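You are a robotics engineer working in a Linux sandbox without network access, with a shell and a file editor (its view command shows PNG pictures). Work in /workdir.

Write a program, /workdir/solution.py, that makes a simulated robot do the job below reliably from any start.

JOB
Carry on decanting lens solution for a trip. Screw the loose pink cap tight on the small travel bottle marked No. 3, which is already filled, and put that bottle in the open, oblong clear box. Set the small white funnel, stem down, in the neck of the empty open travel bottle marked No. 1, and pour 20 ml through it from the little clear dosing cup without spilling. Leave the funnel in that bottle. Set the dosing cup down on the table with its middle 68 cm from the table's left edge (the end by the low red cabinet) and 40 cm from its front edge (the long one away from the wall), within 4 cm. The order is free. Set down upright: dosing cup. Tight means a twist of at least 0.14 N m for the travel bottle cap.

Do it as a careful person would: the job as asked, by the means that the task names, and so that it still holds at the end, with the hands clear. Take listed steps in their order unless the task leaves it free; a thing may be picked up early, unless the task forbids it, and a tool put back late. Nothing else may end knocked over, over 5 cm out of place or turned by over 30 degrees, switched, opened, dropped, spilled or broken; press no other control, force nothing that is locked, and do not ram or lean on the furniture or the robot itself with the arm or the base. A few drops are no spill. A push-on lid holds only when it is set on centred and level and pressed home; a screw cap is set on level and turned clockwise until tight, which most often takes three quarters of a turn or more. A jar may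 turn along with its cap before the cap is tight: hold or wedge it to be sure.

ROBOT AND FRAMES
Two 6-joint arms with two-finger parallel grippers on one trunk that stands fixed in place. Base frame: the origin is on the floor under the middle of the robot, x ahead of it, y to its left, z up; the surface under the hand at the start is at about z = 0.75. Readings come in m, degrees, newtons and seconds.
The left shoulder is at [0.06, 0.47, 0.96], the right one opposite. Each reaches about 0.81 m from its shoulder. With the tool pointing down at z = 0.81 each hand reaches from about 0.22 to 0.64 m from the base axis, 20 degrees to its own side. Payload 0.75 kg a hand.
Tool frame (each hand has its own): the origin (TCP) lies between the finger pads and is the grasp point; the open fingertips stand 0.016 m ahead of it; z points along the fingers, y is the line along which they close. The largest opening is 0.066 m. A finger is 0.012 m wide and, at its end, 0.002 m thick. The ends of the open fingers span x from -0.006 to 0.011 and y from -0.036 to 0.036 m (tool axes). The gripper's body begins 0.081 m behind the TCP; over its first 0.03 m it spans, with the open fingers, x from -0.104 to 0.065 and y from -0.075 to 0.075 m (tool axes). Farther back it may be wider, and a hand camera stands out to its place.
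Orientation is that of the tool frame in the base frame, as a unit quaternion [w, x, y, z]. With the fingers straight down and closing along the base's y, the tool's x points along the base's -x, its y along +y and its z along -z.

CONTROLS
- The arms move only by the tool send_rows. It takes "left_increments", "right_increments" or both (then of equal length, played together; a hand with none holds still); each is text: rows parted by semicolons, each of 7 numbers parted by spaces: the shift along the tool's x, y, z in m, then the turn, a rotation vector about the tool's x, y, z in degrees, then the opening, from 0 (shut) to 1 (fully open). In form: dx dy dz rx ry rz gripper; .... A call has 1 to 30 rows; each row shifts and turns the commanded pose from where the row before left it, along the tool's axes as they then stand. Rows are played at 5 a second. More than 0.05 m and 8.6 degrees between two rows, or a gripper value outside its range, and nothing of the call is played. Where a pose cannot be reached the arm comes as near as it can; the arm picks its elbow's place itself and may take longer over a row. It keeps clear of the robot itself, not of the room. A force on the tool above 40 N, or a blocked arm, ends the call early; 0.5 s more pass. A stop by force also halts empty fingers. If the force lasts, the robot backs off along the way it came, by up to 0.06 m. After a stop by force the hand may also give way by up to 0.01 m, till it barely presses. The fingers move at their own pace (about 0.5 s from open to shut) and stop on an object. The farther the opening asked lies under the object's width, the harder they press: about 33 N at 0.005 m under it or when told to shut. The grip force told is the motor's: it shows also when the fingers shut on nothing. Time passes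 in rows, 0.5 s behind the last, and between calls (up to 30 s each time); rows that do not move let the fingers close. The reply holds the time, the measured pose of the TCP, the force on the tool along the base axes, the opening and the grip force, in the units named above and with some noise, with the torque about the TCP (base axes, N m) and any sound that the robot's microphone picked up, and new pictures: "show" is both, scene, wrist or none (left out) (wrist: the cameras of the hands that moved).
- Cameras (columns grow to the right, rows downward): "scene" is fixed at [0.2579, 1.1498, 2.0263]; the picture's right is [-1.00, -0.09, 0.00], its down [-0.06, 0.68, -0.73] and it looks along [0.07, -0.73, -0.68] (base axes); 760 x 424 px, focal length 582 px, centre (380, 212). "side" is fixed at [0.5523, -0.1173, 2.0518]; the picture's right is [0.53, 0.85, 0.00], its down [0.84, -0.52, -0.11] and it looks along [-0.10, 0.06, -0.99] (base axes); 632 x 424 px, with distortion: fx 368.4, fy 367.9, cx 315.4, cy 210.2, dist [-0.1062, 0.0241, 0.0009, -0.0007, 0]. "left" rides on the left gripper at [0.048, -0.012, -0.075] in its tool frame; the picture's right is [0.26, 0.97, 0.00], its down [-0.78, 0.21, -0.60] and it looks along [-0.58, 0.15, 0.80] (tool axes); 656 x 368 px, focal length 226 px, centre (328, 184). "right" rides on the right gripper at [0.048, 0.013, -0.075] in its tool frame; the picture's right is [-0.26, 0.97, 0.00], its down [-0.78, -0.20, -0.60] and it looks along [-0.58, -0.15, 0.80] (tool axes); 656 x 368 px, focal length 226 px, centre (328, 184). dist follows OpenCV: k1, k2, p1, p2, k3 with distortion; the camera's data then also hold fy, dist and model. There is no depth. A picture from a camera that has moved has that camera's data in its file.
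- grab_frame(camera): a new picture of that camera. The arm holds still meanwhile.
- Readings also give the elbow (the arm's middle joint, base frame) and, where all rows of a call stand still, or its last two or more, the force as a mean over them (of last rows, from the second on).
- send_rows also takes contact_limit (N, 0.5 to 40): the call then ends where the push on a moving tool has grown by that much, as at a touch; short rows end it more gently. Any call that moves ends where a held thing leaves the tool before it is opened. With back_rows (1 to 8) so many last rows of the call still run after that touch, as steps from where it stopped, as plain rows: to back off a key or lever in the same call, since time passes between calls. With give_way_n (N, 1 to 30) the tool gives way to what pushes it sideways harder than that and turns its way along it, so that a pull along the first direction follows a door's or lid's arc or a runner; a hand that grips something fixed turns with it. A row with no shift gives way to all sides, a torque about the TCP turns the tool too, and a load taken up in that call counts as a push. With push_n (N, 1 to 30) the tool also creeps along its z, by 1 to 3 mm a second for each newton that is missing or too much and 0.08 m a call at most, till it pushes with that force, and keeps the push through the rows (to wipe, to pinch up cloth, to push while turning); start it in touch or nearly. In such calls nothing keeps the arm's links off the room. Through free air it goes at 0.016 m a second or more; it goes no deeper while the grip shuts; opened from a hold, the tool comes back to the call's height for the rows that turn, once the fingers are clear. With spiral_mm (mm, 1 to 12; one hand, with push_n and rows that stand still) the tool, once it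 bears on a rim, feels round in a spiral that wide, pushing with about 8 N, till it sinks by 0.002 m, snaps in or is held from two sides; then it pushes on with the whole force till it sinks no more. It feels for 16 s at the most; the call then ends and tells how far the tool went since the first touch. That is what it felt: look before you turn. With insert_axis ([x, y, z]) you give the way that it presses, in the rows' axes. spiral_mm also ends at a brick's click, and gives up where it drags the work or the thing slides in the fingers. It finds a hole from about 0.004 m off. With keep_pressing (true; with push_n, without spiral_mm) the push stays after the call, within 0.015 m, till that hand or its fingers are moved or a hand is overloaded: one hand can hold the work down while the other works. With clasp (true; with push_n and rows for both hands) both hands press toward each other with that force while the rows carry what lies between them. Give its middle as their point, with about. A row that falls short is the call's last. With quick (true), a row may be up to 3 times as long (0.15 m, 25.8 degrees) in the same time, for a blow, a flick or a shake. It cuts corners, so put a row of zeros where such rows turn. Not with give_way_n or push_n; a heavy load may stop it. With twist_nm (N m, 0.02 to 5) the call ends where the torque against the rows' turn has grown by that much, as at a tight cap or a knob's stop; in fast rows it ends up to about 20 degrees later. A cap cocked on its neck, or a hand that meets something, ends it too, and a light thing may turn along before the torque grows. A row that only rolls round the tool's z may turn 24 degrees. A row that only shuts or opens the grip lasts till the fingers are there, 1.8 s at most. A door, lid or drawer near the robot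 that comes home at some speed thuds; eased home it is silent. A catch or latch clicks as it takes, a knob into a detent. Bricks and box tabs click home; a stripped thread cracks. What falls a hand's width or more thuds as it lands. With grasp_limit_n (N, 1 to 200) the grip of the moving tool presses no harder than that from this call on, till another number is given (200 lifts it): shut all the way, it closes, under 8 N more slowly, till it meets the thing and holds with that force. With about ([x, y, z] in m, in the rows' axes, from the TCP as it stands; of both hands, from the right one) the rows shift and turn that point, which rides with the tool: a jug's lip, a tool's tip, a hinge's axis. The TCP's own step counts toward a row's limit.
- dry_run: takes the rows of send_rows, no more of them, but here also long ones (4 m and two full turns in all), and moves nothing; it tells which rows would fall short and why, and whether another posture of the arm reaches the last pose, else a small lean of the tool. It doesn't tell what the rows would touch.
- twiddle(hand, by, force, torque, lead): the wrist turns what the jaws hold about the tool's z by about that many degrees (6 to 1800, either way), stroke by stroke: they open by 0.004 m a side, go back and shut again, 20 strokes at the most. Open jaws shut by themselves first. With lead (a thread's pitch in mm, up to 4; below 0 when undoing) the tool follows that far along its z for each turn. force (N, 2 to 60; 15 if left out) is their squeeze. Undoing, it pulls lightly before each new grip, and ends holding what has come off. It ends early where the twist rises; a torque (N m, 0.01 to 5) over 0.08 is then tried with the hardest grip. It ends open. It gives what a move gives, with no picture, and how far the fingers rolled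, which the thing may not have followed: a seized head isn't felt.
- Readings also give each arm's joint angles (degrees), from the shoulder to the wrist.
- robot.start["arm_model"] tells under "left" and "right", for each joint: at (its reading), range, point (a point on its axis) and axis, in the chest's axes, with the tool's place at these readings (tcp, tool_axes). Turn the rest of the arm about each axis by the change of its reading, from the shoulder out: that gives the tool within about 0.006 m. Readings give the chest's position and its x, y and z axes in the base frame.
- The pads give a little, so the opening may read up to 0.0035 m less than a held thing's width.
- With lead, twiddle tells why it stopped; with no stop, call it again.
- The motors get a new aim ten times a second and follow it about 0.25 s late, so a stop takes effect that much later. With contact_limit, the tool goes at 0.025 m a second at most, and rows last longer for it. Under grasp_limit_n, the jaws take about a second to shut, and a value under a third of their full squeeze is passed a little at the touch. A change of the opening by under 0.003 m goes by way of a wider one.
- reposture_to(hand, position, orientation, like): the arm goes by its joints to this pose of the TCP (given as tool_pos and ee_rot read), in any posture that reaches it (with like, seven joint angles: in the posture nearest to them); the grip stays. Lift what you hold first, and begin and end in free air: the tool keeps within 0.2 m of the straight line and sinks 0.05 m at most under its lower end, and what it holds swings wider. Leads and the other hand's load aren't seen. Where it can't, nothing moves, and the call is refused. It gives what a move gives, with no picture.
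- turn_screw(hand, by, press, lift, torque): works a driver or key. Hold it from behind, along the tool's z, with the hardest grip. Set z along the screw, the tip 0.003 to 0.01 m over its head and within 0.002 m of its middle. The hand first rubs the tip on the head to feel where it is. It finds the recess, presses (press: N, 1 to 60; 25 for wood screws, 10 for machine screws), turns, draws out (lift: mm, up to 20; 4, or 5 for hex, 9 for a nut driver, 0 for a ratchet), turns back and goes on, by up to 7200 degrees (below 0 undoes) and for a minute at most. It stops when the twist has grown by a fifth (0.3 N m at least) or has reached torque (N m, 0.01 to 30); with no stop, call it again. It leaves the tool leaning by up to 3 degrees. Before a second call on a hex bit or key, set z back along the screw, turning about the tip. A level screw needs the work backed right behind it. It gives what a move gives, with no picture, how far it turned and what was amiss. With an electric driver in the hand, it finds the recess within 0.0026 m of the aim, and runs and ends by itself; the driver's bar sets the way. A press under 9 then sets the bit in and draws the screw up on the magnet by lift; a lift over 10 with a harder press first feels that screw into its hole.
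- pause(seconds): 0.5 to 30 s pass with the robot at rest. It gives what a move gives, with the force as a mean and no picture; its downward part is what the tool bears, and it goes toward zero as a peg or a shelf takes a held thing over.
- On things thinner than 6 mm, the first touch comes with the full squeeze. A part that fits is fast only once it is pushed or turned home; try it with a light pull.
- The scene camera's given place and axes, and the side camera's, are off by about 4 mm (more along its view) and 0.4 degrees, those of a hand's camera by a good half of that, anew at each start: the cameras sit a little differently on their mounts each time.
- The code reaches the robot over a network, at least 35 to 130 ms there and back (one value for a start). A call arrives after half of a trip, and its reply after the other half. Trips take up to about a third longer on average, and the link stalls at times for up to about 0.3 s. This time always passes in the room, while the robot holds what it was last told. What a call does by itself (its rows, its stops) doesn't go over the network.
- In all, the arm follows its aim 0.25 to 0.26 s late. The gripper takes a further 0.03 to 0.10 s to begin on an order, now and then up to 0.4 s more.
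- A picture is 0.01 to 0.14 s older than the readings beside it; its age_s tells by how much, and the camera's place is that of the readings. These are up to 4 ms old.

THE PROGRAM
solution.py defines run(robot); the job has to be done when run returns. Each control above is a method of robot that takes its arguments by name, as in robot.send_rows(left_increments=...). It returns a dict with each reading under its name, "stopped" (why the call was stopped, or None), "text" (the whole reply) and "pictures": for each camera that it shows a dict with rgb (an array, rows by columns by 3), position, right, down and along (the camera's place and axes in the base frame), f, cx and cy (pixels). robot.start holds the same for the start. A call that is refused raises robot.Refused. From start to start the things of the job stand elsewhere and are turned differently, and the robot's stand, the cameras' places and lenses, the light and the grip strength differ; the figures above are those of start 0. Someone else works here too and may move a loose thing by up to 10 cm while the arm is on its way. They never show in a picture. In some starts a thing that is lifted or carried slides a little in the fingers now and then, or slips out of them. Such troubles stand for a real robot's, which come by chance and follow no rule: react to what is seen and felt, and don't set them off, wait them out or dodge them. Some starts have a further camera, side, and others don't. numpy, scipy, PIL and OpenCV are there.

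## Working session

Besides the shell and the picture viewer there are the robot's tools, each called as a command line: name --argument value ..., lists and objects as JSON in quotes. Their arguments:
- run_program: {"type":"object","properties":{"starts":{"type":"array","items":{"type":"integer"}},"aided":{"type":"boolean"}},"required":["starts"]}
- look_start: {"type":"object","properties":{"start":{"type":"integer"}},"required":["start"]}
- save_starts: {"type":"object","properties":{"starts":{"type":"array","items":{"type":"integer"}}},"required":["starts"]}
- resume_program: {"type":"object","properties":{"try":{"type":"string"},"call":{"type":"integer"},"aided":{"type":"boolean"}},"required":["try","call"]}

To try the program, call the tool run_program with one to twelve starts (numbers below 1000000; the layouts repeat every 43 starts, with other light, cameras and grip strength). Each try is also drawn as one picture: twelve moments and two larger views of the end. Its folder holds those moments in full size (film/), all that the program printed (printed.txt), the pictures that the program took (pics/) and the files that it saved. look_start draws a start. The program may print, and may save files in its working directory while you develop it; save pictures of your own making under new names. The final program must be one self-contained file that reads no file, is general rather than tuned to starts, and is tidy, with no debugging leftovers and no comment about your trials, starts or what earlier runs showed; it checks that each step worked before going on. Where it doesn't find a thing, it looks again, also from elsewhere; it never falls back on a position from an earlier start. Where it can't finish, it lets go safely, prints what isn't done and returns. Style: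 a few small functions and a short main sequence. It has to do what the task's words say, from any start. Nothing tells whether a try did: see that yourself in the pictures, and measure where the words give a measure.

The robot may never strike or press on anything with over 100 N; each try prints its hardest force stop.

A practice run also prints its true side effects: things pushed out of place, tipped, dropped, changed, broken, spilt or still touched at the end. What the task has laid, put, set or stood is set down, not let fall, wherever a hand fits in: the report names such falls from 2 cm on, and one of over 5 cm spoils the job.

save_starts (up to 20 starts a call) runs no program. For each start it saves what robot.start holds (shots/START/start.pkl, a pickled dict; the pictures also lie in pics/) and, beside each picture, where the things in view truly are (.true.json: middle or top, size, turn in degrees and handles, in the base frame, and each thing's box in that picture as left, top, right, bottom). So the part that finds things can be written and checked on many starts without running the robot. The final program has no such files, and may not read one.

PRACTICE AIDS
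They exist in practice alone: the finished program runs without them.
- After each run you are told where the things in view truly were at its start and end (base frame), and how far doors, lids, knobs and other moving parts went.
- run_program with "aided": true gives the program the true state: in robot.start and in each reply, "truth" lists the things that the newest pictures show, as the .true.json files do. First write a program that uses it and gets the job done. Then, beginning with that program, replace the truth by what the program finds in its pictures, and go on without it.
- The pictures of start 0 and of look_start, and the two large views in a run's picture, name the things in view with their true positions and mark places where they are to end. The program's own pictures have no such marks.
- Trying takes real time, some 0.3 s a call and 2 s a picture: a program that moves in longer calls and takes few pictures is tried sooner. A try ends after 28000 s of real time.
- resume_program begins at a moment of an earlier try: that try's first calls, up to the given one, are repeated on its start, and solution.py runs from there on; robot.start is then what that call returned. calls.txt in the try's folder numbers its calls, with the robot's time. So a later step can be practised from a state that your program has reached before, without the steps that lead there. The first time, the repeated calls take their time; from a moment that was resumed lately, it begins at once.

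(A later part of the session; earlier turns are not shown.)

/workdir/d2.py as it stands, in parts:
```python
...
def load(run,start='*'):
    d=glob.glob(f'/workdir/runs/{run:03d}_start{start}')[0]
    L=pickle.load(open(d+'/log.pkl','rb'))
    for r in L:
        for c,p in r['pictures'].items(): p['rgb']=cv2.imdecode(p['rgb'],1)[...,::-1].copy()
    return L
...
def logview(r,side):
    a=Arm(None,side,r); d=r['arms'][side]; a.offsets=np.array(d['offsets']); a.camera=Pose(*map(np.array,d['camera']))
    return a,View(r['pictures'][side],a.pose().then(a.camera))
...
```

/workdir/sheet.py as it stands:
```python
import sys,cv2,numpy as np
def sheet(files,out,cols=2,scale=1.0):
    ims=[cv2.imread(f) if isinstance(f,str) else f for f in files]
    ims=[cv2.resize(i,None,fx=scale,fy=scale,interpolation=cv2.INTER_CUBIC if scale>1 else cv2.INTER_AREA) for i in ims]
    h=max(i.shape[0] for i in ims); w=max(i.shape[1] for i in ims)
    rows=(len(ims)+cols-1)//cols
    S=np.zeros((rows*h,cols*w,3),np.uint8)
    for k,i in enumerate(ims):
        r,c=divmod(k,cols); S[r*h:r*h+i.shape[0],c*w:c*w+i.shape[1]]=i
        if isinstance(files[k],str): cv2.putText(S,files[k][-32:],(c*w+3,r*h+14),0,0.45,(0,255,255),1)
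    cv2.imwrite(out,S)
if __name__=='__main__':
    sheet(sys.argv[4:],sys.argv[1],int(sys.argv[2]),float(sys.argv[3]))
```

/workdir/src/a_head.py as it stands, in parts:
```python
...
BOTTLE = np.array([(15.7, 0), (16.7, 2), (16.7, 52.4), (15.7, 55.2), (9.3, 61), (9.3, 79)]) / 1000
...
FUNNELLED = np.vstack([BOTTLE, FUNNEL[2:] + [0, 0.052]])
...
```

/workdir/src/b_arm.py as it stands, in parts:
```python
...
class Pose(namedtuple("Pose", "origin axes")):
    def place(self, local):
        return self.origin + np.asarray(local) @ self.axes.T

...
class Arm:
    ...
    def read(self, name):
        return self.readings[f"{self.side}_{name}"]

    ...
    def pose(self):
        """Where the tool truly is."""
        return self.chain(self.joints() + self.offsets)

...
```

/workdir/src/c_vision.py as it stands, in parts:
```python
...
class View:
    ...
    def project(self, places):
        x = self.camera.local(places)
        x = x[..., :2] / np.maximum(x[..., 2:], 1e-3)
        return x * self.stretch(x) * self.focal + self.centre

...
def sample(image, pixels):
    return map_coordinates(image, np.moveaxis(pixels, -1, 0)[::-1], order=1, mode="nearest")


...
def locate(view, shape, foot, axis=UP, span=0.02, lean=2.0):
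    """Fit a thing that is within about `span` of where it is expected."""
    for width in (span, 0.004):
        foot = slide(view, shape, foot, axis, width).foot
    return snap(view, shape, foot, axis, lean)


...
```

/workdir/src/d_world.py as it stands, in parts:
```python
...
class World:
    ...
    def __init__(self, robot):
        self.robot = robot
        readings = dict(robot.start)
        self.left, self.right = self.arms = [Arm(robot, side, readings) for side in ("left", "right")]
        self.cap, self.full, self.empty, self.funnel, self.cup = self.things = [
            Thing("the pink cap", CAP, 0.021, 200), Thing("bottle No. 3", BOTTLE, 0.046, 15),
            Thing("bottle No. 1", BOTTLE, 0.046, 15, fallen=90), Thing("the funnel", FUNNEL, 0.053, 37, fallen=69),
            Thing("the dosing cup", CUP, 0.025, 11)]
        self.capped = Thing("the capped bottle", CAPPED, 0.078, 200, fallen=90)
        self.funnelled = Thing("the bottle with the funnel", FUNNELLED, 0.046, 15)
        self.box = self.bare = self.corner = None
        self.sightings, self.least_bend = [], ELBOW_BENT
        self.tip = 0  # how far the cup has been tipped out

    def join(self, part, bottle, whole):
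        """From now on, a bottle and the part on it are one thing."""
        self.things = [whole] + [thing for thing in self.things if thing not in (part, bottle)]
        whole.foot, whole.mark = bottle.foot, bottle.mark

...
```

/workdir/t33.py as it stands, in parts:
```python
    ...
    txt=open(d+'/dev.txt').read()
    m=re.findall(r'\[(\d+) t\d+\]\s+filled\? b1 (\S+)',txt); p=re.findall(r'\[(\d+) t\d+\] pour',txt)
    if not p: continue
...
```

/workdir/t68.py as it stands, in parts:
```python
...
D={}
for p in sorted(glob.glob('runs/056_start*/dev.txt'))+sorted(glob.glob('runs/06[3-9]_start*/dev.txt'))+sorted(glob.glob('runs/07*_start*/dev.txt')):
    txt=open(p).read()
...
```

run_program --starts '[43,44,45,46,50,51,52,53,54,56,66,75]' --aided true

```text
start 43: the program ran to its end; ended at 875 s after 378 calls; force stops 0; side effects: none; picture: runs/064_start43/film.png
truly, at the start (base frame, m): travel bottle middle [0.542, 0.259, 0.79], turned 51.0 degrees; travel box middle [0.586, -0.027, 0.78], turned 80.0 degrees; small funnel middle [0.454, 0.057, 0.778], turned 42.0 degrees; travel bottle middle [0.365, -0.044, 0.79], turned 59.0 degrees; dosing cup middle [0.443, -0.332, 0.771], turned -110.0 degrees; table top [0.615, -0.02, 0.75], turned -90.0 degrees; travel bottle cap middle [0.33, 0.19, 0.761], turned -90.0 degrees
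truly, at the end (base frame, m): travel bottle middle [0.594, 0.008, 0.794], turned -84.0 degrees; travel box middle [0.586, -0.024, 0.78], turned 85.0 degrees; small funnel middle [0.364, -0.042, 0.836], turned 14.0 degrees; travel bottle middle [0.364, -0.042, 0.79], turned 60.0 degrees; dosing cup middle [0.573, -0.233, 0.771], turned -105.0 degrees; table top [0.615, -0.02, 0.75], turned -90.0 degrees; microfibre cloth middle [0.543, -0.592, 0.753], its own corners [[0.454, -0.51, 0.753], [0.461, -0.676, 0.753], [0.627, -0.672, 0.753], [0.621, -0.506, 0.753]], 100% lying open
truly, parts that move: lens solution bottle flip lid turns from 0 (shut) to 150 (open) degrees: -0 at the start, -0 to -0 on the way, -0 at the end

start 44: the program ran to its end; ended at 837 s after 336 calls; force stops 0; side effects: none; picture: runs/064_start44/film.png
truly, at the start (base frame, m): travel bottle middle [0.445, 0.052, 0.79], turned -134.0 degrees; travel box middle [0.615, -0.142, 0.78], turned 159.0 degrees; small funnel middle [0.344, -0.072, 0.778], turned -177.0 degrees; travel bottle middle [0.337, -0.148, 0.79], turned -179.0 degrees; dosing cup middle [0.409, -0.328, 0.771], turned 160.0 degrees; table top [0.565, -0.07, 0.75], turned -90.0 degrees; travel bottle cap middle [0.28, 0.14, 0.761], turned -90.0 degrees
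truly, at the end (base frame, m): travel bottle middle [0.585, -0.129, 0.794], turned 83.0 degrees; travel box middle [0.615, -0.142, 0.78], turned 159.0 degrees; small funnel middle [0.337, -0.148, 0.833], turned 179.0 degrees; travel bottle middle [0.337, -0.148, 0.79], turned 180.0 degrees; dosing cup middle [0.525, -0.282, 0.771], turned 158.0 degrees; table top [0.565, -0.07, 0.75], turned -90.0 degrees; microfibre cloth middle [0.493, -0.642, 0.753], its own corners [[0.404, -0.56, 0.753], [0.41, -0.726, 0.753], [0.577, -0.722, 0.753], [0.571, -0.556, 0.753]], 100% lying open; lens case cap middle [0.693, -0.575, 0.783], turned -90.0 degrees
truly, parts that move: lens solution bottle flip lid turns from 0 (shut) to 150 (open) degrees: -0 at the start, -0 to -0 on the way, -0 at the end
pack_bottle: the box is out of reach

start 45: the program ran to its end; ended at 768 s after 321 calls; force stops 0; side effects: none; picture: runs/064_start45/film.png
truly, at the start (base frame, m): travel bottle middle [0.449, 0.245, 0.79], turned -10.0 degrees; travel box middle [0.594, 0.001, 0.78], turned -56.0 degrees; small funnel middle [0.381, 0.113, 0.778], turned -109.0 degrees; travel bottle middle [0.404, -0.084, 0.79], turned -156.0 degrees; dosing cup middle [0.467, -0.336, 0.771], turned 49.0 degrees; table top [0.615, -0.02, 0.75], turned -90.0 degrees; travel bottle cap middle [0.33, 0.19, 0.761], turned -90.0 degrees
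truly, at the end (base frame, m): travel bottle middle [0.578, 0.022, 0.794], turned -99.0 degrees; travel box middle [0.593, 0.001, 0.78], turned -56.0 degrees; small funnel middle [0.404, -0.085, 0.833], turned -126.0 degrees; travel bottle middle [0.404, -0.085, 0.79], turned -156.0 degrees; dosing cup middle [0.555, -0.241, 0.771], turned 56.0 degrees; table top [0.615, -0.02, 0.75], turned -90.0 degrees; microfibre cloth middle [0.543, -0.592, 0.753], its own corners [[0.454, -0.51, 0.753], [0.461, -0.676, 0.753], [0.627, -0.672, 0.753], [0.621, -0.506, 0.753]], 100% lying open; lens case cap middle [0.684, -0.525, 0.783], turned -90.0 degrees
truly, parts that move: lens solution bottle flip lid turns from 0 (shut) to 150 (open) degrees: -0 at the start, -0 to -0 on the way, -0 at the end; kitchen scale tare button slides from 0 (shut) to 2 (open) mm: -0 at the start, -0 to -0 on the way, -0 at the end

start 46: the program ran to its end; ended at 827 s after 383 calls; force stops 0; side effects: none; picture: runs/064_start46/film.png
truly, at the start (base frame, m): travel bottle middle [0.452, 0.051, 0.79], turned -172.0 degrees; travel box middle [0.649, -0.05, 0.78], turned 101.0 degrees; small funnel middle [0.248, 0.026, 0.778], turned -94.0 degrees; travel bottle middle [0.36, 0.011, 0.79], turned -171.0 degrees; dosing cup middle [0.388, -0.406, 0.771], turned -37.0 degrees; table top [0.565, -0.07, 0.75], turned -90.0 degrees; travel bottle cap middle [0.28, 0.14, 0.761], turned -90.0 degrees
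truly, at the end (base frame, m): travel bottle middle [0.651, -0.078, 0.794], turned 81.0 degrees; travel box middle [0.645, -0.05, 0.78], turned 103.0 degrees; small funnel middle [0.358, 0.009, 0.833], turned -107.0 degrees; travel bottle middle [0.358, 0.009, 0.79], turned -167.0 degrees; dosing cup middle [0.528, -0.28, 0.771], turned -26.0 degrees; table top [0.565, -0.07, 0.75], turned -90.0 degrees; microfibre cloth middle [0.493, -0.642, 0.753], its own corners [[0.404, -0.56, 0.753], [0.411, -0.726, 0.753], [0.577, -0.722, 0.753], [0.571, -0.556, 0.753]], 100% lying open; lens case cap middle [0.665, -0.611, 0.783], turned -90.0 degrees
truly, parts that move: lens solution bottle flip lid turns from 0 (shut) to 150 (open) degrees: -0 at the start, -0 to -0 on the way, -0 at the end; kitchen scale tare button slides from 0 (shut) to 2 (open) mm: -0 at the start, -0 to -0 on the way, -0 at the end
pack_bottle: the box is out of reach

start 50: the program ran to its end; ended at 707 s after 299 calls; force stops 0; side effects: none; picture: runs/064_start50/film.png
truly, at the start (base frame, m): travel bottle middle [0.456, 0.103, 0.79], turned 53.0 degrees; travel box middle [0.602, 0.031, 0.78], turned 131.0 degrees; small funnel middle [0.283, 0.014, 0.778], turned -122.0 degrees; travel bottle middle [0.315, -0.07, 0.79], turned -64.0 degrees; dosing cup middle [0.503, -0.103, 0.771], turned 74.0 degrees; table top [0.615, 0.03, 0.75], turned -90.0 degrees; travel bottle cap middle [0.33, 0.24, 0.761], turned -90.0 degrees
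truly, at the end (base frame, m): travel bottle middle [0.582, 0.053, 0.794], turned -18.0 degrees; travel box middle [0.599, 0.031, 0.78], turned 129.0 degrees; small funnel middle [0.315, -0.07, 0.833], turned -124.0 degrees; travel bottle middle [0.315, -0.07, 0.79], turned -64.0 degrees; dosing cup middle [0.563, -0.184, 0.771], turned 66.0 degrees; table top [0.615, 0.03, 0.75], turned -90.0 degrees; microfibre cloth middle [0.543, -0.542, 0.753], its own corners [[0.454, -0.46, 0.753], [0.461, -0.626, 0.753], [0.627, -0.622, 0.753], [0.621, -0.456, 0.753]], 100% lying open; lens case cap middle [0.685, -0.475, 0.783], turned -90.0 degrees; kitchen scale middle [0.535, -0.755, 0.759], turned -90.0 degrees; kitchen scale tare button middle [0.449, -0.81, 0.769], slid to -0.0 (shut 0.0, open 0.002)
truly, parts that move: kitchen scale tare button slides from 0 (shut) to 2 (open) mm: -0 at the start, -0 to -0 on the way, -0 at the end; lens solution bottle flip lid turns from 0 (shut) to 150 (open) degrees: -0 at the start, -0 to -0 on the way, -0 at the end

start 51: the program ran to its end; ended at 626 s after 272 calls; force stops 0; side effects: none; picture: runs/064_start51/film.png
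truly, at the start (base frame, m): travel bottle middle [0.492, 0.197, 0.79], turned 48.0 degrees; travel box middle [0.535, -0.078, 0.78], turned -4.0 degrees; small funnel middle [0.247, 0.188, 0.778], turned -153.0 degrees; travel bottle middle [0.347, -0.026, 0.79], turned 146.0 degrees; dosing cup middle [0.478, -0.246, 0.771], turned 8.0 degrees; table top [0.665, -0.02, 0.75], turned -90.0 degrees; travel bottle cap middle [0.38, 0.19, 0.761], turned -90.0 degrees
truly, at the end (base frame, m): travel bottle middle [0.505, -0.077, 0.794], turned -58.0 degrees; travel box middle [0.533, -0.075, 0.78], turned -3.0 degrees; small funnel middle [0.346, -0.026, 0.833], turned -155.0 degrees; travel bottle middle [0.346, -0.026, 0.79], turned 145.0 degrees; dosing cup middle [0.614, -0.231, 0.771], turned 4.0 degrees; table top [0.665, -0.02, 0.75], turned -90.0 degrees; microfibre cloth middle [0.593, -0.592, 0.753], its own corners [[0.504, -0.51, 0.753], [0.51, -0.676, 0.753], [0.677, -0.672, 0.753], [0.671, -0.506, 0.753]], 100% lying open
truly, parts that move: kitchen scale tare button slides from 0 (shut) to 2 (open) mm: -0 at the start, -0 to -0 on the way, -0 at the end

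start 52: the program ran to its end; ended at 687 s after 293 calls; force stops 0; side effects: none; picture: runs/064_start52/film.png
truly, at the start (base frame, m): travel bottle middle [0.448, 0.211, 0.79], turned -136.0 degrees; travel box middle [0.584, 0.164, 0.78], turned 88.0 degrees; small funnel middle [0.32, -0.029, 0.778], turned 170.0 degrees; travel bottle middle [0.422, 0.059, 0.79], turned 79.0 degrees; dosing cup middle [0.436, -0.27, 0.771], turned 71.0 degrees; table top [0.615, 0.03, 0.75], turned -90.0 degrees; travel bottle cap middle [0.33, 0.24, 0.761], turned -90.0 degrees
truly, at the end (base frame, m): travel bottle middle [0.588, 0.168, 0.794], turned 147.0 degrees; travel box middle [0.584, 0.164, 0.78], turned 88.0 degrees; small funnel middle [0.422, 0.059, 0.833], turned 169.0 degrees; travel bottle middle [0.422, 0.059, 0.79], turned 79.0 degrees; dosing cup middle [0.576, -0.178, 0.771], turned 72.0 degrees; table top [0.615, 0.03, 0.75], turned -90.0 degrees; microfibre cloth middle [0.543, -0.542, 0.753], its own corners [[0.454, -0.46, 0.753], [0.46, -0.626, 0.753], [0.627, -0.622, 0.753], [0.621, -0.456, 0.753]], 100% lying open; travel bottle cap middle [0.588, 0.168, 0.827], turned 2.0 degrees
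truly, parts that move: lens solution bottle flip lid turns from 0 (shut) to 150 (open) degrees: -0 at the start, -0 to -0 on the way, -0 at the end

start 53: the program ran to its end; ended at 861 s after 376 calls; force stops 0; side effects: none; picture: runs/064_start53/film.png
truly, at the start (base frame, m): travel bottle middle [0.552, 0.151, 0.79], turned 82.0 degrees; travel box middle [0.609, -0.003, 0.78], turned -78.0 degrees; small funnel middle [0.273, 0.156, 0.778], turned 104.0 degrees; travel bottle middle [0.375, -0.131, 0.79], turned 30.0 degrees; dosing cup middle [0.548, -0.295, 0.771], turned -110.0 degrees; table top [0.615, 0.03, 0.75], turned -90.0 degrees; travel bottle cap middle [0.33, 0.24, 0.761], turned -90.0 degrees
truly, at the end (base frame, m): travel bottle middle [0.599, 0.03, 0.794], turned -22.0 degrees; travel box middle [0.605, 0.0, 0.78], turned -79.0 degrees; small funnel middle [0.375, -0.131, 0.833], turned 89.0 degrees; travel bottle middle [0.375, -0.131, 0.79], turned 29.0 degrees; dosing cup middle [0.561, -0.188, 0.771], turned -104.0 degrees; table top [0.615, 0.03, 0.75], turned -90.0 degrees; microfibre cloth middle [0.543, -0.542, 0.753], its own corners [[0.454, -0.46, 0.753], [0.461, -0.626, 0.753], [0.627, -0.622, 0.753], [0.621, -0.456, 0.753]], 100% lying open
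truly, parts that move: lens solution bottle flip lid turns from 0 (shut) to 150 (open) degrees: -0 at the start, -0 to -0 on the way, -0 at the end; kitchen scale tare button slides from 0 (shut) to 2 (open) mm: -0 at the start, -0 to -0 on the way, -0 at the end

start 54: the program ran to its end; ended at 716 s after 333 calls; force stops 0; side effects: none; picture: runs/064_start54/film.png
truly, at the start (base frame, m): travel bottle middle [0.491, 0.122, 0.79], turned -68.0 degrees; travel box middle [0.499, -0.018, 0.78], turned 6.0 degrees; small funnel middle [0.258, 0.12, 0.778], turned 55.0 degrees; travel bottle middle [0.444, -0.189, 0.79], turned -116.0 degrees; dosing cup middle [0.467, -0.252, 0.771], turned -98.0 degrees; table top [0.615, -0.07, 0.75], turned -90.0 degrees; travel bottle cap middle [0.33, 0.14, 0.761], turned -90.0 degrees
truly, at the end (base frame, m): travel bottle middle [0.502, -0.018, 0.794], turned 169.0 degrees; travel box middle [0.497, -0.014, 0.78], turned 8.0 degrees; small funnel middle [0.444, -0.189, 0.836], turned 14.0 degrees; travel bottle middle [0.444, -0.189, 0.79], turned -116.0 degrees; dosing cup middle [0.562, -0.281, 0.771], turned -111.0 degrees; table top [0.615, -0.07, 0.75], turned -90.0 degrees; microfibre cloth middle [0.543, -0.642, 0.753], its own corners [[0.454, -0.56, 0.753], [0.46, -0.726, 0.753], [0.627, -0.722, 0.753], [0.621, -0.556, 0.753]], 100% lying open; lens case cap middle [0.689, -0.575, 0.783], turned -90.0 degrees
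truly, parts that move: lens solution bottle flip lid turns from 0 (shut) to 150 (open) degrees: -0 at the start, -0 to -0 on the way, -0 at the end; kitchen scale tare button slides from 0 (shut) to 2 (open) mm: -0 at the start, -0 to -0 on the way, -0 at the end

start 56: the program ran to its end; ended at 755 s after 359 calls; force stops 0; side effects: none; picture: runs/064_start56/film.png
truly, at the start (base frame, m): travel bottle middle [0.474, -0.025, 0.79], turned -88.0 degrees; travel box middle [0.692, -0.145, 0.78], turned 115.0 degrees; small funnel middle [0.255, 0.007, 0.778], turned 81.0 degrees; travel bottle middle [0.293, -0.104, 0.79], turned 83.0 degrees; dosing cup middle [0.471, -0.226, 0.771], turned 77.0 degrees; table top [0.615, -0.12, 0.75], turned -90.0 degrees; travel bottle cap middle [0.33, 0.09, 0.761], turned -90.0 degrees
truly, at the end (base frame, m): travel bottle middle [0.692, -0.141, 0.794], turned 116.0 degrees; travel box middle [0.692, -0.145, 0.78], turned 115.0 degrees; small funnel middle [0.293, -0.105, 0.836], turned 76.0 degrees; travel bottle middle [0.293, -0.105, 0.79], turned 83.0 degrees; dosing cup middle [0.569, -0.333, 0.771], turned 61.0 degrees; table top [0.615, -0.12, 0.75], turned -90.0 degrees; microfibre cloth middle [0.543, -0.692, 0.753], its own corners [[0.454, -0.61, 0.753], [0.461, -0.776, 0.753], [0.627, -0.772, 0.753], [0.621, -0.606, 0.753]], 100% lying open
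truly, parts that move: lens solution bottle flip lid turns from 0 (shut) to 150 (open) degrees: -0 at the start, -0 to -0 on the way, -0 at the end

start 66: the program ran to its end; ended at 713 s after 307 calls; force stops 0; side effects: none; picture: runs/064_start66/film.png
truly, at the start (base frame, m): travel bottle middle [0.42, 0.219, 0.79], turned -83.0 degrees; travel box middle [0.531, 0.145, 0.78], turned -116.0 degrees; small funnel middle [0.268, 0.025, 0.778], turned -67.0 degrees; travel bottle middle [0.448, -0.11, 0.79], turned 89.0 degrees; dosing cup middle [0.505, -0.125, 0.771], turned 162.0 degrees; table top [0.615, 0.03, 0.75], turned -90.0 degrees; travel bottle cap middle [0.33, 0.24, 0.761], turned -90.0 degrees
truly, at the end (base frame, m): travel bottle middle [0.534, 0.145, 0.794], turned 176.0 degrees; travel box middle [0.531, 0.145, 0.78], turned -116.0 degrees; small funnel middle [0.447, -0.111, 0.833], turned -92.0 degrees; travel bottle middle [0.447, -0.111, 0.79], turned 88.0 degrees; dosing cup middle [0.566, -0.186, 0.771], turned 144.0 degrees; table top [0.615, 0.03, 0.75], turned -90.0 degrees; microfibre cloth middle [0.543, -0.542, 0.753], its own corners [[0.454, -0.46, 0.753], [0.461, -0.626, 0.753], [0.627, -0.622, 0.753], [0.621, -0.456, 0.753]], 100% lying open; lens case cap middle [0.679, -0.475, 0.783], turned -90.0 degrees; travel bottle cap middle [0.534, 0.145, 0.827], turned -20.0 degrees; kitchen scale middle [0.529, -0.755, 0.759], turned -90.0 degrees; kitchen scale tare button middle [0.443, -0.81, 0.769], slid to -0.0 (shut 0.0, open 0.002)
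truly, parts that move: kitchen scale tare button slides from 0 (shut) to 2 (open) mm: -0 at the start, -0 to -0 on the way, -0 at the end; lens solution bottle flip lid turns from 0 (shut) to 150 (open) degrees: -0 at the start, -0 to -0 on the way, -0 at the end

start 75: the program ran to its end; ended at 899 s after 489 calls; force stops 0; side effects: none; picture: runs/064_start75/film.png
truly, at the start (base frame, m): travel bottle middle [0.423, 0.186, 0.79], turned 4.0 degrees; travel box middle [0.552, 0.097, 0.78], turned 32.0 degrees; small funnel middle [0.221, 0.167, 0.778], turned 176.0 degrees; travel bottle middle [0.32, -0.075, 0.79], turned 167.0 degrees; dosing cup middle [0.465, -0.308, 0.771], turned -94.0 degrees; table top [0.615, -0.02, 0.75], turned -90.0 degrees; travel bottle cap middle [0.33, 0.19, 0.761], turned -90.0 degrees
truly, at the end (base frame, m): travel bottle middle [0.556, 0.097, 0.794], turned -91.0 degrees; travel box middle [0.552, 0.097, 0.78], turned 32.0 degrees; small funnel middle [0.322, -0.076, 0.833], turned 167.0 degrees; travel bottle middle [0.322, -0.076, 0.79], turned 167.0 degrees; dosing cup middle [0.566, -0.237, 0.771], turned -89.0 degrees; table top [0.615, -0.02, 0.75], turned -90.0 degrees; microfibre cloth middle [0.543, -0.592, 0.753], its own corners [[0.454, -0.51, 0.753], [0.461, -0.676, 0.753], [0.627, -0.672, 0.753], [0.621, -0.506, 0.753]], 100% lying open; lens case cap middle [0.686, -0.525, 0.783], turned -90.0 degrees
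truly, parts that move: lens solution bottle flip lid turns from 0 (shut) to 150 (open) degrees: -0 at the start, -0 to -0 on the way, -0 at the end
```

```bash
cd /workdir && cat > summ.sh <<'EOF'
for d in runs/$1_start*; do f=$d/dev.txt; echo "${d#runs/} doses: $(grep ' dose ' $f | awk '{printf $NF" "}') tips: $(grep 'tip_cup' $f | awk '{printf $NF" "}') pink: $(grep ' pink ' $f | awk '{printf $NF" "}') goes cap/funnel: $(sed '/tighten_cap/,$d' $f | grep -c ' home ')/$(sed -n '/seat_funnel/,$p' $f | grep -c ' home ') twist: $(grep 'torque' $f | grep -o 'q5 [-0-9]*' | tr '\n' ' ') $(grep TROUBLE $f | cut -c1-70 | tr '\n' ';')"; done
EOF
bash summ.sh 064; grep -n "pack_bottle" -A22 runs/064_start44/dev.txt | cut -c1-170 | head -50
```

```text
064_start43 doses: 0.0 18.2 20.5  tips: 69 75  pink: 0.062  goes cap/funnel: 1/2 twist:  
064_start44 doses: 0.0 19.8 20.1 21.2  tips: 69 71 73  pink: 0.087  goes cap/funnel: 1/1 twist: q5 -48  [200 t493] TROUBLE the box is out of reach;
064_start45 doses: 0.0 19.6 19.6 22.8  tips: 69 72 75  pink: 0.066  goes cap/funnel: 1/1 twist: q5 -86  
064_start46 doses: 0.0 21.5  tips: 69  pink: 0.055  goes cap/funnel: 1/2 twist: q5 -87  [176 t441] TROUBLE the box is out of reach;
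064_start50 doses: 0.0 20.1 20.7  tips: 69 71  pink: 0.13  goes cap/funnel: 1/1 twist: q5 -92  
064_start51 doses: 0.0 21.9  tips: 69  pink: 0.093  goes cap/funnel: 1/1 twist: q5 -76  
064_start52 doses: 0.0 19.6 21.7  tips: 69 72  pink: 0.077  goes cap/funnel: 1/1 twist: q5 -81  
064_start53 doses: 0.0 19.6 20.1 21.0  tips: 69 72 74  pink: 0.073  goes cap/funnel: 1/2 twist: q5 -76  
064_start54 doses: 0.0 20.7  tips: 69  pink: 0.106  goes cap/funnel: 1/2 twist: q5 -50  
064_start56 doses: 0.0 21.9  tips: 69  pink: 0.055  goes cap/funnel: 1/3 twist: q5 -19  
064_start66 doses: 0.0 18.6 20.7  tips: 69 74  pink: 0.071  goes cap/funnel: 1/3 twist: q5 -66  
064_start75 doses: 0.0 21.0  tips: 69  pink: 0.087  goes cap/funnel: 1/6 twist: q5 -69  
30:[169 t421] pack_bottle 
31-[173 t432]   box r True (array([0, 2]), 1)
32-[173 t432] set_down ('left', [385, 55, 750])
33-[179 t448]   load l b3 0.6 foot [-0.9 -0.5 83.5] up [ 0.9  0.1 -0. ] gap 0.0248 true tilt 1 err [0 1 4] z 25 rel 216
34-[186 t463]   sees l b3 True [0.77] moved [ 1.9  0.1 -0.7] err (array([1, 1]), 0)
35-[186 t463] pick ('b3', 'right', 25, None)
36-[186 t463] close_in ('right', array([-0.42,  0.  , -0.91]), None)
37-[190 t474]   sees r b3 True [0.69] moved [-1.  -1.3  0.3] err (array([0, 0]), 0)
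38-[193 t477]   sees r b3 True [0.65] moved [0.3 0.8 0.1] err (array([0, 0]), 0)
39-[200 t493]   load r b3 0.51 foot [32.8  0.  72.2] up [-0.2  0.4  0.1] gap 0.0252 true tilt 2 err [2 1 3] z 109 rel 216
40-[200 t493] TROUBLE the box is out of reach
41-[200 t493] regroup 
42-[206 t506]   load r b3 0.34 foot [32.8  0.  72.2] up [0. 0. 0.] gap 0.0252 true tilt 0 err [3 1 3] z 125 rel 216
43-[206 t506]   sees r b1 True [0.6] moved [-0.4 -0.2  0.9] err (array([1, 1]), 0)
44-[209 t510]   load r b3 0.42 foot [33.  -0.1 72.2] up [-0.1  0.   0.1] gap 0.0252 true tilt 0 err [2 1 3] z 126 rel 216
45-[209 t510]   sees r funnel True [0.77] moved [-0.3  0.2  0.2] err (array([0, 1]), 0)
46-[212 t517]   load r b3 0.34 foot [33.2 -0.1 72.1] up [-0. -0.  0.] gap 0.0252 true tilt 0 err [3 0 3] z 126 rel 216
47-[212 t517]   sees r cup True [0.73] moved [-0.5 -0.   0. ] err (array([2, 2]), 0)
48-[212 t517]   box r False False
49-[216 t527]   box l True (array([-1,  4]), 1)
50-[216 t527] find_missing []
51:[216 t527] pack_bottle 
52-[216 t527]   box r False False
53-[218 t529]   box l True (array([-1,  3]), 1)
54-[218 t529] set_down ('right', [586, -128, 752])
55-[224 t545]   load r b3 0.24 foot [33.2 -0.1 72.1] up [0. 0. 0.] gap 0.0252 true tilt 1 err [1 1 1] z 25 rel 216
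56-[232 t560]   box r True (array([0, 1]), 0)
57-[234 t563]   pink True 0.087
58-[234 t563] free_cup 
59-[234 t563] seat_funnel 
60-[234 t563] pick ('funnel', 'right', 25, None)
61-[234 t563] close_in ('right', array([-0.42,  0.  , -0.91]), None)
62-[236 t568]   sees r funnel True [0.79] moved [-0.2 -0.6 -0.1] err (array([0, 1]), 0)
63-[239 t571]   sees r funnel True [0.8] moved [ 0.3  0.  -0.1] err (array([1, 1]), 0)
64-[247 t587]   load r funnel 0.74 foot [21.  -1.  50.6] up [-1.1 -0.4  0.5] gap 0.0456 true tilt 2 err [ 2  1 -1] z 118 
65-[249 t590]   load r funnel 0.73 foot [21.  -1.  50.5] up [-0.   0.1  0. ] gap 0.0456 true tilt 1 err [2 1 0] z 130 
66-[249 t590]   sees r b1 True [0.64] moved [ 1.   0.4 -1. ] err (array([2, 1]), 0)
67-[251 t593]   load r funnel 0.68 foot [20.9 -1.  50.6] up [0.  0.1 0. ] gap 0.0456 true tilt 1 err [ 2  1 -1] z 99 
68-[251 t593]   sees r b1 True [0.65] moved [0.3 0.1 0.1] err (array([2, 1]), 0)
69-[261 t605]   home 10 calls, miss [-0.9 -0.4 -5.8] aimed [1.1 1.3 6.4]
70-[262 t606]   load r funnel 0.55 foot [20.4 -0.5 51. ] up [ 0.5  0.6 -0.2] gap 0.0452 true tilt 2 err [ 3  2 -2] z 72 
71-[268 t616]   sees r b1 True [0.64] moved [0.2 0.6 1. ] err (array([2, 2]), 0)
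72-[268 t616] pour 
73-[268 t616] pick ('cup', 'right', 50, None)
```

```bash
cd /workdir && grep -n "tighten_cap" -B4 -A8 runs/064_start43/dev.txt | cut -c1-230; for f in runs/06[34]_start*/dev.txt; do echo "${f:5:11} $(grep -o 'load l cap.*rel [0-9]*' $f | head -1 | grep -o 'rel.*') | $(grep -o 'load . b3.*rel [0-9]*' $f | grep -o 'rel.*' | tr '\n' ' ') $(grep 'torque' $f | grep -o 'q5 [-0-9]*' | tr '\n' ' ')"; done; python3 - <<'EOF'
import pickle,re,glob
for d in sorted(glob.glob('runs/06[34]_start*')):
    L=pickle.load(open(d+'/log.pkl','rb'))
    for i,r in enumerate(L):
        if 'twist_nm' in r['args']: print(d[5:],i,'before',L[i-1]['left_moment'][2],L[i-1]['right_moment'][2],'after',r['left_moment'][2],r['right_moment'][2],(r['stopped'] or '')[:110])
EOF
```

```text
15-[181 t431]   sees l b3 True [0.49] moved [-0.3 -0.8 -0.4] err (array([-8,  3]), 0)
16-[188 t440]   home 7 calls, miss [-2.9  1.8 -6.9] aimed [ 1.  -0.3  4.4]
17-[189 t442]   call l [] tcp [537 261 835] q5 -160 F [1.1, -0.1, 12.8] M [0.36, 0.49, -0.07] gaps 0.0246 0.0661
18-[190 t447]   call l [] tcp [539 262 833] q5 155 F [9.7, -3.1, 18.1] M [0.4, 0.53, -0.06] gaps 0.0246 0.0661
19:[194 t452] tighten_cap 
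20-[200 t480]   load l b3 0.38 foot [-3.1 -0.4 83.5] up [-0.6 -0.1  0. ] gap 0.0246 true tilt 1 err [-9  4  4] z 159 rel 139
21-[206 t507]   call l [] tcp [330 124 996] q5 -43 F [-2.2, 5.0, -7.9] M [-0.16, -0.12, 0.34] gaps 0.0246 0.0281
22-[212 t522] pack_bottle 
23-[216 t533]   box r True (array([-6,  5]), 1)
24-[216 t533] set_down ('left', [475, 265, 750])
25-[221 t546]   load l b3 0.58 foot [-3.  -0.3 82.6] up [ 0.3 -0.4 -0. ] gap 0.0246 true tilt 1 err [-8  3  2] z 24 rel 43
26-[228 t559]   sees l b3 True [0.77] moved [-1.4  0.1 -0.9] err (array([-7,  3]), 0)
27-[228 t559] pick ('b3', 'left', 50, None)
063_start12 rel 261 | rel 318 rel 264 rel 264 rel 264  q5 -85 
063_start14 rel 100 | rel 167 rel 106 rel 106 rel 106  q5 -80 
063_start16 rel 355 | rel 66 rel 0 rel 0 rel 0  q5 -71 
063_start22 rel 252 | rel 317 rel 254 rel 254 rel 254  q5 -71 
063_start26 rel 88 | rel 157 rel 94 rel 93 rel 93  q5 -76 
063_start27 rel 143 | rel 237 rel 146 rel 145 rel 146 rel 145  q5 -47 
063_start28 rel 292 | rel 356 rel 297 rel 296 rel 297  q5 -81 
063_start31 rel 301 | rel 120 rel 301 rel 300 rel 301  q5 53 
063_start32 rel 74 | rel 176 rel 81 rel 81 rel 80  q5 -44 
063_start4/ rel 78 | rel 165 rel 81 rel 81 rel 82  q5 -53 
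063_start5/ rel 245 | rel 317 rel 252 rel 251 rel 251  q5 -74 
063_start6/ rel 201 | rel 296 rel 207 rel 207 rel 206  q5 -51 
064_start43 rel 36 | rel 139 rel 43 rel 44 rel 44  
064_start44 rel 211 | rel 305 rel 216 rel 216 rel 216 rel 216 rel 216 rel 216  q5 -48 
064_start45 rel 93 | rel 151 rel 98 rel 98 rel 98  q5 -86 
064_start46 rel 251 | rel 309 rel 257 rel 257 rel 257 rel 257  q5 -87 
064_start50 rel 13 | rel 67 rel 19 rel 19 rel 19  q5 -92 
064_start51 rel 30 | rel 100 rel 36 rel 36 rel 35  q5 -76 
064_start52 rel 212 | rel 274 rel 215 rel 215 rel 215  q5 -81 
064_start53 rel 0 | rel 71 rel 7 rel 7 rel 7  q5 -76 
064_start54 rel 109 | rel 203 rel 115 rel 114 rel 115  q5 -50 
064_start56 rel 148 | rel 262 rel 149 rel 149 rel 149  q5 -19 
064_start66 rel 159 | rel 237 rel 164 rel 164 rel 164  q5 -66 
064_start75 rel 74 | rel 150 rel 79 rel 79 rel 79  q5 -69 
063_start12 140 before 0.01 0.06 after -0.07 0.0 stopped in row 17 (left hand): the torque grew by the amount asked; the commanded pose is now the measured one
063_start14 186 before 0.0 -0.03 after -0.1 0.0 stopped in row 19 (left hand): the torque grew by the amount asked; the commanded pose is now the measured one
063_start16 123 before -0.07 0.05 after -0.06 0.06 stopped in row 21 (left hand): the torque grew by the amount asked; the commanded pose is now the measured one
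063_start22 120 before -0.05 -0.05 after -0.26 0.2 stopped in row 22 (left hand): the torque grew by the amount asked; the commanded pose is now the measured one
063_start26 161 before -0.03 0.08 after -0.17 0.13 stopped in row 19 (left hand): the torque grew by the amount asked; the commanded pose is now the measured one
063_start27 149 before 0.0 0.07 after -0.1 0.0 stopped in row 28 (left hand): the torque grew by the amount asked; the commanded pose is now the measured one
063_start28 165 before 0.01 -0.06 after -0.08 -0.03 stopped in row 18 (left hand): the torque grew by the amount asked; the commanded pose is now the measured one
063_start31 148 before 0.02 -0.06 after 0.05 -0.07 
063_start31 149 before 0.05 -0.07 after -0.15 0.02 stopped in row 28 (left hand): the torque grew by the amount asked; the commanded pose is now the measured one
063_start32 123 before 0.01 0.0 after -0.06 0.05 stopped in row 28 (left hand): the torque grew by the amount asked; the commanded pose is now the measured one
063_start4 161 before -0.01 0.08 after -0.21 0.09 stopped in row 26 (left hand): the torque grew by the amount asked; the commanded pose is now the measured one
063_start5 139 before -0.03 0.1 after -0.02 -0.05 stopped in row 20 (left hand): the torque grew by the amount asked; the commanded pose is now the measured one
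063_start6 153 before -0.06 0.11 after -0.16 -0.01 stopped in row 27 (left hand): the torque grew by the amount asked; the commanded pose is now the measured one
064_start43 206 before 0.01 -0.02 after 0.34 -0.19 
064_start44 163 before 0.01 -0.06 after -0.02 -0.03 stopped in row 27 (left hand): the torque grew by the amount asked; the commanded pose is now the measured one
064_start45 153 before 0.05 0.02 after 0.0 0.03 stopped in row 17 (left hand): the torque grew by the amount asked; the commanded pose is now the measured one
064_start46 140 before -0.03 0.03 after -0.09 -0.03 stopped in row 16 (left hand): the torque grew by the amount asked; the commanded pose is now the measured one
064_start50 153 before 0.0 -0.09 after -0.09 0.14 stopped in row 15 (left hand): the torque grew by the amount asked; the commanded pose is now the measured one
064_start51 137 before -0.04 0.04 after -0.04 0.0 stopped in row 20 (left hand): the torque grew by the amount asked; the commanded pose is now the measured one
064_start52 125 before -0.03 -0.1 after -0.3 0.18 stopped in row 19 (left hand): the torque grew by the amount asked; the commanded pose is now the measured one
064_start53 152 before 0.0 0.11 after -0.09 -0.01 stopped in row 20 (left hand): the torque grew by the amount asked; the commanded pose is now the measured one
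064_start54 143 before -0.03 0.1 after -0.13 0.01 stopped in row 27 (left hand): the torque grew by the amount asked; the commanded pose is now the measured one
064_start56 158 before -0.01 -0.09 after 0.21 -0.07 
064_start56 159 before 0.21 -0.07 after -0.25 0.19 stopped in row 8 (left hand): the torque grew by the amount asked; the commanded pose is now the measured one
064_start66 122 before -0.03 0.04 after -0.13 0.06 stopped in row 23 (left hand): the torque grew by the amount asked; the commanded pose is now the measured one
064_start75 162 before 0.05 0.04 after -0.09 0.09 stopped in row 22 (left hand): the torque grew by the amount asked; the commanded pose is now the measured one
```

```bash
cd /workdir && grep -l -E "twist|moment" exp/e*.py | tr '\n' ' '; echo; python3 - <<'EOF'
import pickle,glob,os
for d in sorted(glob.glob('runs/0[012]*_start*')):
    if not os.path.exists(d+'/log.pkl'): continue
    try: L=pickle.load(open(d+'/log.pkl','rb'))
    except Exception: continue
    n=[(r['args'].get('twist_nm')) for r in L if 'twist_nm' in r['args']]
    both=sum(1 for r in L if 0.02<r.get('left_finger_gap',0)<0.027 and 0.025<r.get('right_finger_gap',0)<0.034)
    if both>2 or n: print(d[5:],len(L),n[:6],both)
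EOF
```

```text
exp/e4.py exp/e6.py Traceback (most recent call last):
  File "<stdin>", line 6, in <module>
KeyError: 'args'
```

```bash
cd /workdir && cut -c1-200 exp/e6.py | head -50; python3 - <<'EOF'
import pickle,glob,os
for d in sorted(glob.glob('runs/0[012]*_start*')):
    if not os.path.exists(d+'/log.pkl'): continue
    try: L=pickle.load(open(d+'/log.pkl','rb'))
    except Exception: continue
    n=[(r['args'].get('twist_nm')) for r in L if 'twist_nm' in r.get('args',{})]
    both=sum(1 for r in L if 0.02<r.get('left_finger_gap',0)<0.027 and 0.025<r.get('right_finger_gap',0)<0.034)
    if both>2 or len(n)>1: print(d[5:],len(L),n[:6],both)
EOF
```

```text
def run(robot):
    w=restore(robot,ARMS); L,R=w.arms
    R.grip(0,200); R.picture(); st(R,'held','cap','b3'); st(L,'')
    for i in range(14):
        L.rows([[0,0,0,0,0,2.5]]*2+[np.zeros(6)]*2,show='wrist'); 
        c,b=truth(*NAMES['cap']),truth(*NAMES['b3'])
        say('lag %.1f'%(L.aim[5]+5*(i+1)-L.joints()[5]),'roll %.1f'%L.joints()[5],'Mz',L.read('moment')[2],R.read('moment'),'rel',c['yaw']-b['yaw'],c['yaw'],b['yaw'],b['tilt'],[l for l in L.readings['
    st(L,'')
013_start2 17 [] 16
020_start2 113 [0.25, 0.25, 0.25] 3
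027_start0 367 [] 4
027_start1 349 [] 4
027_start2 251 [] 4
027_start3 348 [] 4
028_start13 654 [0.25, 0.25] 2
028_start23 397 [0.25, 0.25] 3
028_start3 689 [0.25, 0.25] 2
```

```bash
cd /workdir && cut -c1-200 runs/013_start2/printed.txt | head -24; python3 - <<'EOF'
import pickle,glob,os
for d in sorted(glob.glob('runs/027_start*')):
    L=pickle.load(open(d+'/log.pkl','rb'))
    for i,r in enumerate(L):
        if 0.02<r.get('left_finger_gap',0)<0.027 and 0.025<r.get('right_finger_gap',0)<0.034: print(d[5:],i,r['left_joint angles'][6],r['left_moment'],r['right_moment'],r['right_joint angles'])
EOF
```

```text
[2 t150] held r tcp [329.1 120.8 939.9] q [ 67.  39.  95.  -0. -45.  -1.] F [-5.9, -12.0, 3.0] M [0.44, -0.23, -0.01] gap 0.0293 32.9 [([0.329, 0.117, 0.985], 103.0, 1), ([0.329, 0.117, 0.951], 102.0,
[2 t150]  l tcp [328.6 120.1 995.6] q [-51.  17.  79.  -4.  84.   0.] F [-1.3, 2.7, 0.7] M [-0.11, 0.06, -0.01] gap 0.025 33.0 [] 
[3 t151] lag 0.5 roll 4.5 Mz 0.11 [0.44, -0.27, -0.04] rel -3.0 99.0 102.0 1 []
[4 t153] lag 0.5 roll 9.5 Mz 0.05 [0.43, -0.18, -0.05] rel -8.0 94.0 102.0 1 []
[5 t154] lag 0.5 roll 14.5 Mz 0.09 [0.3, -0.16, -0.1] rel -13.0 89.0 102.0 1 []
[6 t156] lag 0.2 roll 19.8 Mz 0.01 [0.32, -0.21, -0.09] rel -18.0 84.0 102.0 1 []
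[7 t157] lag 0.4 roll 24.6 Mz 0.08 [0.15, -0.14, -0.03] rel -23.0 79.0 102.0 0 []
[8 t158] lag 0.4 roll 29.6 Mz 0.09 [0.16, -0.11, -0.02] rel -28.0 74.0 102.0 0 []
[9 t160] lag 0.4 roll 34.6 Mz 0.1 [0.02, -0.03, -0.03] rel -33.0 69.0 102.0 0 []
[10 t161] lag 0.6 roll 39.4 Mz 0.16 [-0.02, 0.0, -0.07] rel -38.0 64.0 102.0 0 []
[11 t163] lag 0.6 roll 44.4 Mz 0.17 [0.06, -0.06, -0.14] rel -43.0 59.0 102.0 0 []
[12 t164] lag 0.8 roll 49.2 Mz 0.21 [0.02, -0.05, -0.15] rel -47.0 55.0 102.0 0 []
[13 t166] lag 1.1 roll 53.9 Mz 0.27 [0.03, -0.1, -0.17] rel -52.0 50.0 102.0 0 []
[14 t167] lag 1.4 roll 58.6 Mz 0.29 [0.03, -0.08, -0.31] rel -57.0 45.0 102.0 0 []
[15 t168] lag 1.2 roll 63.8 Mz 0.32 [0.01, -0.08, -0.29] rel -62.0 40.0 102.0 0 []
[16 t170] lag 1.8 roll 68.2 Mz 0.55 [-0.04, -0.11, -0.38] rel -62.0 39.0 101.0 0 []
[16 t170]  l tcp [329.9 120.8 993.3] q [-51.  17.  80.  -4.  84.  68.] F [0.1, -0.9, 0.0] M [-0.15, -0.02, 0.55] gap 0.0247 32.4 [] 
027_start0 125 59.6 [-0.23, -0.08, -0.02] [0.23, -0.06, -0.09] [65.4, 40.5, 0.0, 94.1, 0.2, -45.2, -1.4]
027_start0 148 60.3 [-0.29, -0.1, 0.02] [0.21, -0.17, 0.09] [65.1, 40.6, 0.0, 94.4, 0.0, -46.0, -1.1]
027_start0 171 60.2 [-0.26, -0.03, -0.03] [0.18, -0.08, 0.0] [65.1, 40.8, 0.0, 93.9, -0.1, -45.8, -1.2]
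027_start0 193 60.2 [-0.22, -0.02, 0.02] [0.38, -0.2, -0.07] [65.0, 40.8, 0.0, 94.3, -0.3, -46.0, -1.1]
027_start1 151 59.7 [-0.12, 0.03, -0.03] [0.33, -0.32, 0.09] [64.9, 39.4, 0.0, 94.5, 0.1, -42.4, -0.1]
027_start1 174 59.9 [-0.22, -0.11, 0.05] [0.03, 0.0, 0.07] [64.7, 39.8, 0.0, 94.3, 0.2, -42.8, 0.2]
027_start1 196 60.2 [-0.19, -0.02, -0.01] [0.32, -0.18, -0.08] [64.7, 40.3, 0.0, 94.0, -0.1, -43.1, 0.1]
027_start1 218 60.3 [-0.15, -0.05, 0.01] [0.02, 0.01, -0.06] [64.8, 40.2, 0.0, 94.0, 0.2, -43.0, 0.3]
027_start2 123 59.7 [-0.11, 0.12, 0.01] [0.43, -0.34, 0.06] [66.5, 40.4, 0.0, 94.1, 0.0, -45.8, -2.3]
027_start2 145 60.1 [-0.05, 0.07, 0.0] [-0.28, -0.09, 0.1] [66.6, 40.5, 0.0, 94.2, 0.1, -45.7, -2.3]
027_start2 168 59.8 [-0.22, 0.0, 0.01] [0.4, -0.29, 0.12] [66.6, 40.5, 0.0, 93.5, 0.3, -45.1, -2.3]
027_start2 195 59.8 [-0.22, -0.01, 0.0] [0.43, -0.34, 0.12] [66.6, 40.6, 0.0, 93.8, 0.0, -45.6, -2.0]
027_start3 136 60.0 [-0.09, 0.06, -0.02] [0.15, -0.15, 0.06] [62.6, 38.7, 0.0, 95.5, -0.1, -42.8, 5.6]
027_start3 164 60.0 [-0.23, -0.09, 0.0] [0.43, -0.28, 0.09] [62.4, 38.7, 0.0, 95.8, 0.1, -43.2, 5.6]
027_start3 192 60.1 [-0.19, -0.03, 0.0] [0.42, -0.14, -0.11] [62.3, 39.1, 0.0, 95.6, -0.5, -43.8, 6.0]
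027_start3 220 60.1 [-0.21, -0.12, 0.0] [0.39, -0.14, 0.13] [62.4, 39.1, 0.0, 95.6, -0.3, -43.8, 5.8]
```

```bash
cd /workdir && cat > t70.py <<'EOF'
from d2 import *
import re
out=[];out2=[]
def dec(r,side):
    q=r['pictures'][side]; q['rgb']=cv2.imdecode(q['rgb'],1)[...,::-1].copy(); return logview(r,side)
for p in sorted(glob.glob('runs/056_start*/dev.txt'))+sorted(glob.glob('runs/06[34]_start*/dev.txt')):
    txt=open(p).read(); m=re.search(r'\[(\d+) t\d+\] (tighten_cap|TROUBLE the cap did not take)',txt)
    if not m: continue
    L=pickle.load(open(p.replace('dev.txt','log.pkl'),'rb')); c=int(m[1]); a,v=dec(L[c],'left')
    foot=np.array(L[c-1]['world']['feet']['full'][0]); ld=L[c-1]['world']['arms']['left']['load']
    hang=a.pose().place(np.array(ld[1])-0.063*np.array(ld[2]))
    out.append('%s%s %.2f/%.2f'%(p[13:-8],'' if m[2]=='tighten_cap' else '(NOT)',locate(v,BOTTLE,foot,span=0.006).score,locate(v,BOTTLE,hang,span=0.004).score))
    m=re.search(r'\[(\d+) t\d+\] pour',txt)
    if m:
        c=int(m[1]); side=list(L[c]['pictures'])[0]; a,v=dec(L[c],side); f=np.array(L[c]['world']['feet']['funnelled'][0])
        s1=locate(v,FUNNELLED,f,span=0.006).score
        # an earlier view of the bare bottle
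        best=[]
        for k in range(20,80):
            for sd in ('left','right'):
                if sd in L[k]['pictures'] and len(best)<2:
                    L[k]['arms']=L[c]['arms']; r=dict(L[k],pictures={sd:dict(L[k]['pictures'][sd])}); a2,v2=dec(r,sd)
                    if np.linalg.norm(v2.camera.origin-f)<0.24 and sample(v2.free,v2.project([f]))[0] and locate(v2,BOTTLE,f,span=0.015).score>0.5: best.append(round(float(locate(v2,FUNNELLED,f,span=0.006).score),2))
        out2.append('%.2f %s'%(s1,best))
print(' | '.join(out)); print(' | '.join(out2))
EOF
timeout 570 python3 t70.py | head
```

```text
t18 0.09/0.19 | t19 0.12/0.26 | t20 0.13/0.32 | t21 0.12/0.17 | t22 0.09/0.21 | t24 0.11/0.26 | t25 0.08/0.17 | t26 0.08/0.15 | t27 0.06/0.15 | t28(NOT) 0.40/0.11 | t29 0.07/0.15 | t30 0.11/0.24 | t12 0.10/0.24 | t14 0.06/0.15 | t16 0.16/0.20 | t22 0.08/0.24 | t26 0.08/0.26 | t27 0.06/0.17 | t28 0.14/0.24 | t31 0.11/0.29 | t32 0.08/0.20 | t4 0.11/0.23 | t5 0.11/0.28 | t6 0.08/0.42 | t43 0.07/0.17 | t44 0.05/0.22 | t45 0.06/0.16 | t46 0.06/0.30 | t50 0.13/0.29 | t51 0.05/0.26 | t52 0.08/0.27 | t53 0.15/0.23 | t54 0.07/0.16 | t56 0.07/0.29 | t66 0.09/0.14 | t75 0.05/0.25
0.80 [0.41, 0.49] | 0.70 [0.45] | 0.65 [0.43, 0.46] | 0.76 [0.45, 0.47] | 0.61 [0.49, 0.37] | 0.39 [0.45, 0.32] | 0.72 [0.43, 0.35] | 0.63 [0.42, 0.3] | 0.67 [0.39, 0.47] | 0.77 [0.43, 0.38] | 0.75 [0.37, 0.45] | 0.74 [0.45, 0.34] | 0.70 [] | 0.53 [0.36] | 0.59 [0.49, 0.37] | 0.50 [0.48, 0.42] | 0.69 [0.44] | 0.71 [0.4, 0.48] | 0.68 [0.42, 0.26] | 0.66 [0.46, 0.41] | 0.71 [0.46, 0.44] | 0.74 [0.27, 0.3] | 0.66 [0.44, 0.39] | 0.67 [] | 0.63 [0.34, 0.43] | 0.62 [0.38, 0.44] | 0.70 [0.44, 0.41] | 0.78 [0.41, 0.31] | 0.71 [0.39, 0.46] | 0.64 [0.41, 0.41] | 0.62 [0.38, 0.4] | 0.68 [0.48] | 0.55 [0.43,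 0.33] | 0.69 [0.42, 0.31] | 0.67 [0.4, 0.4]
```

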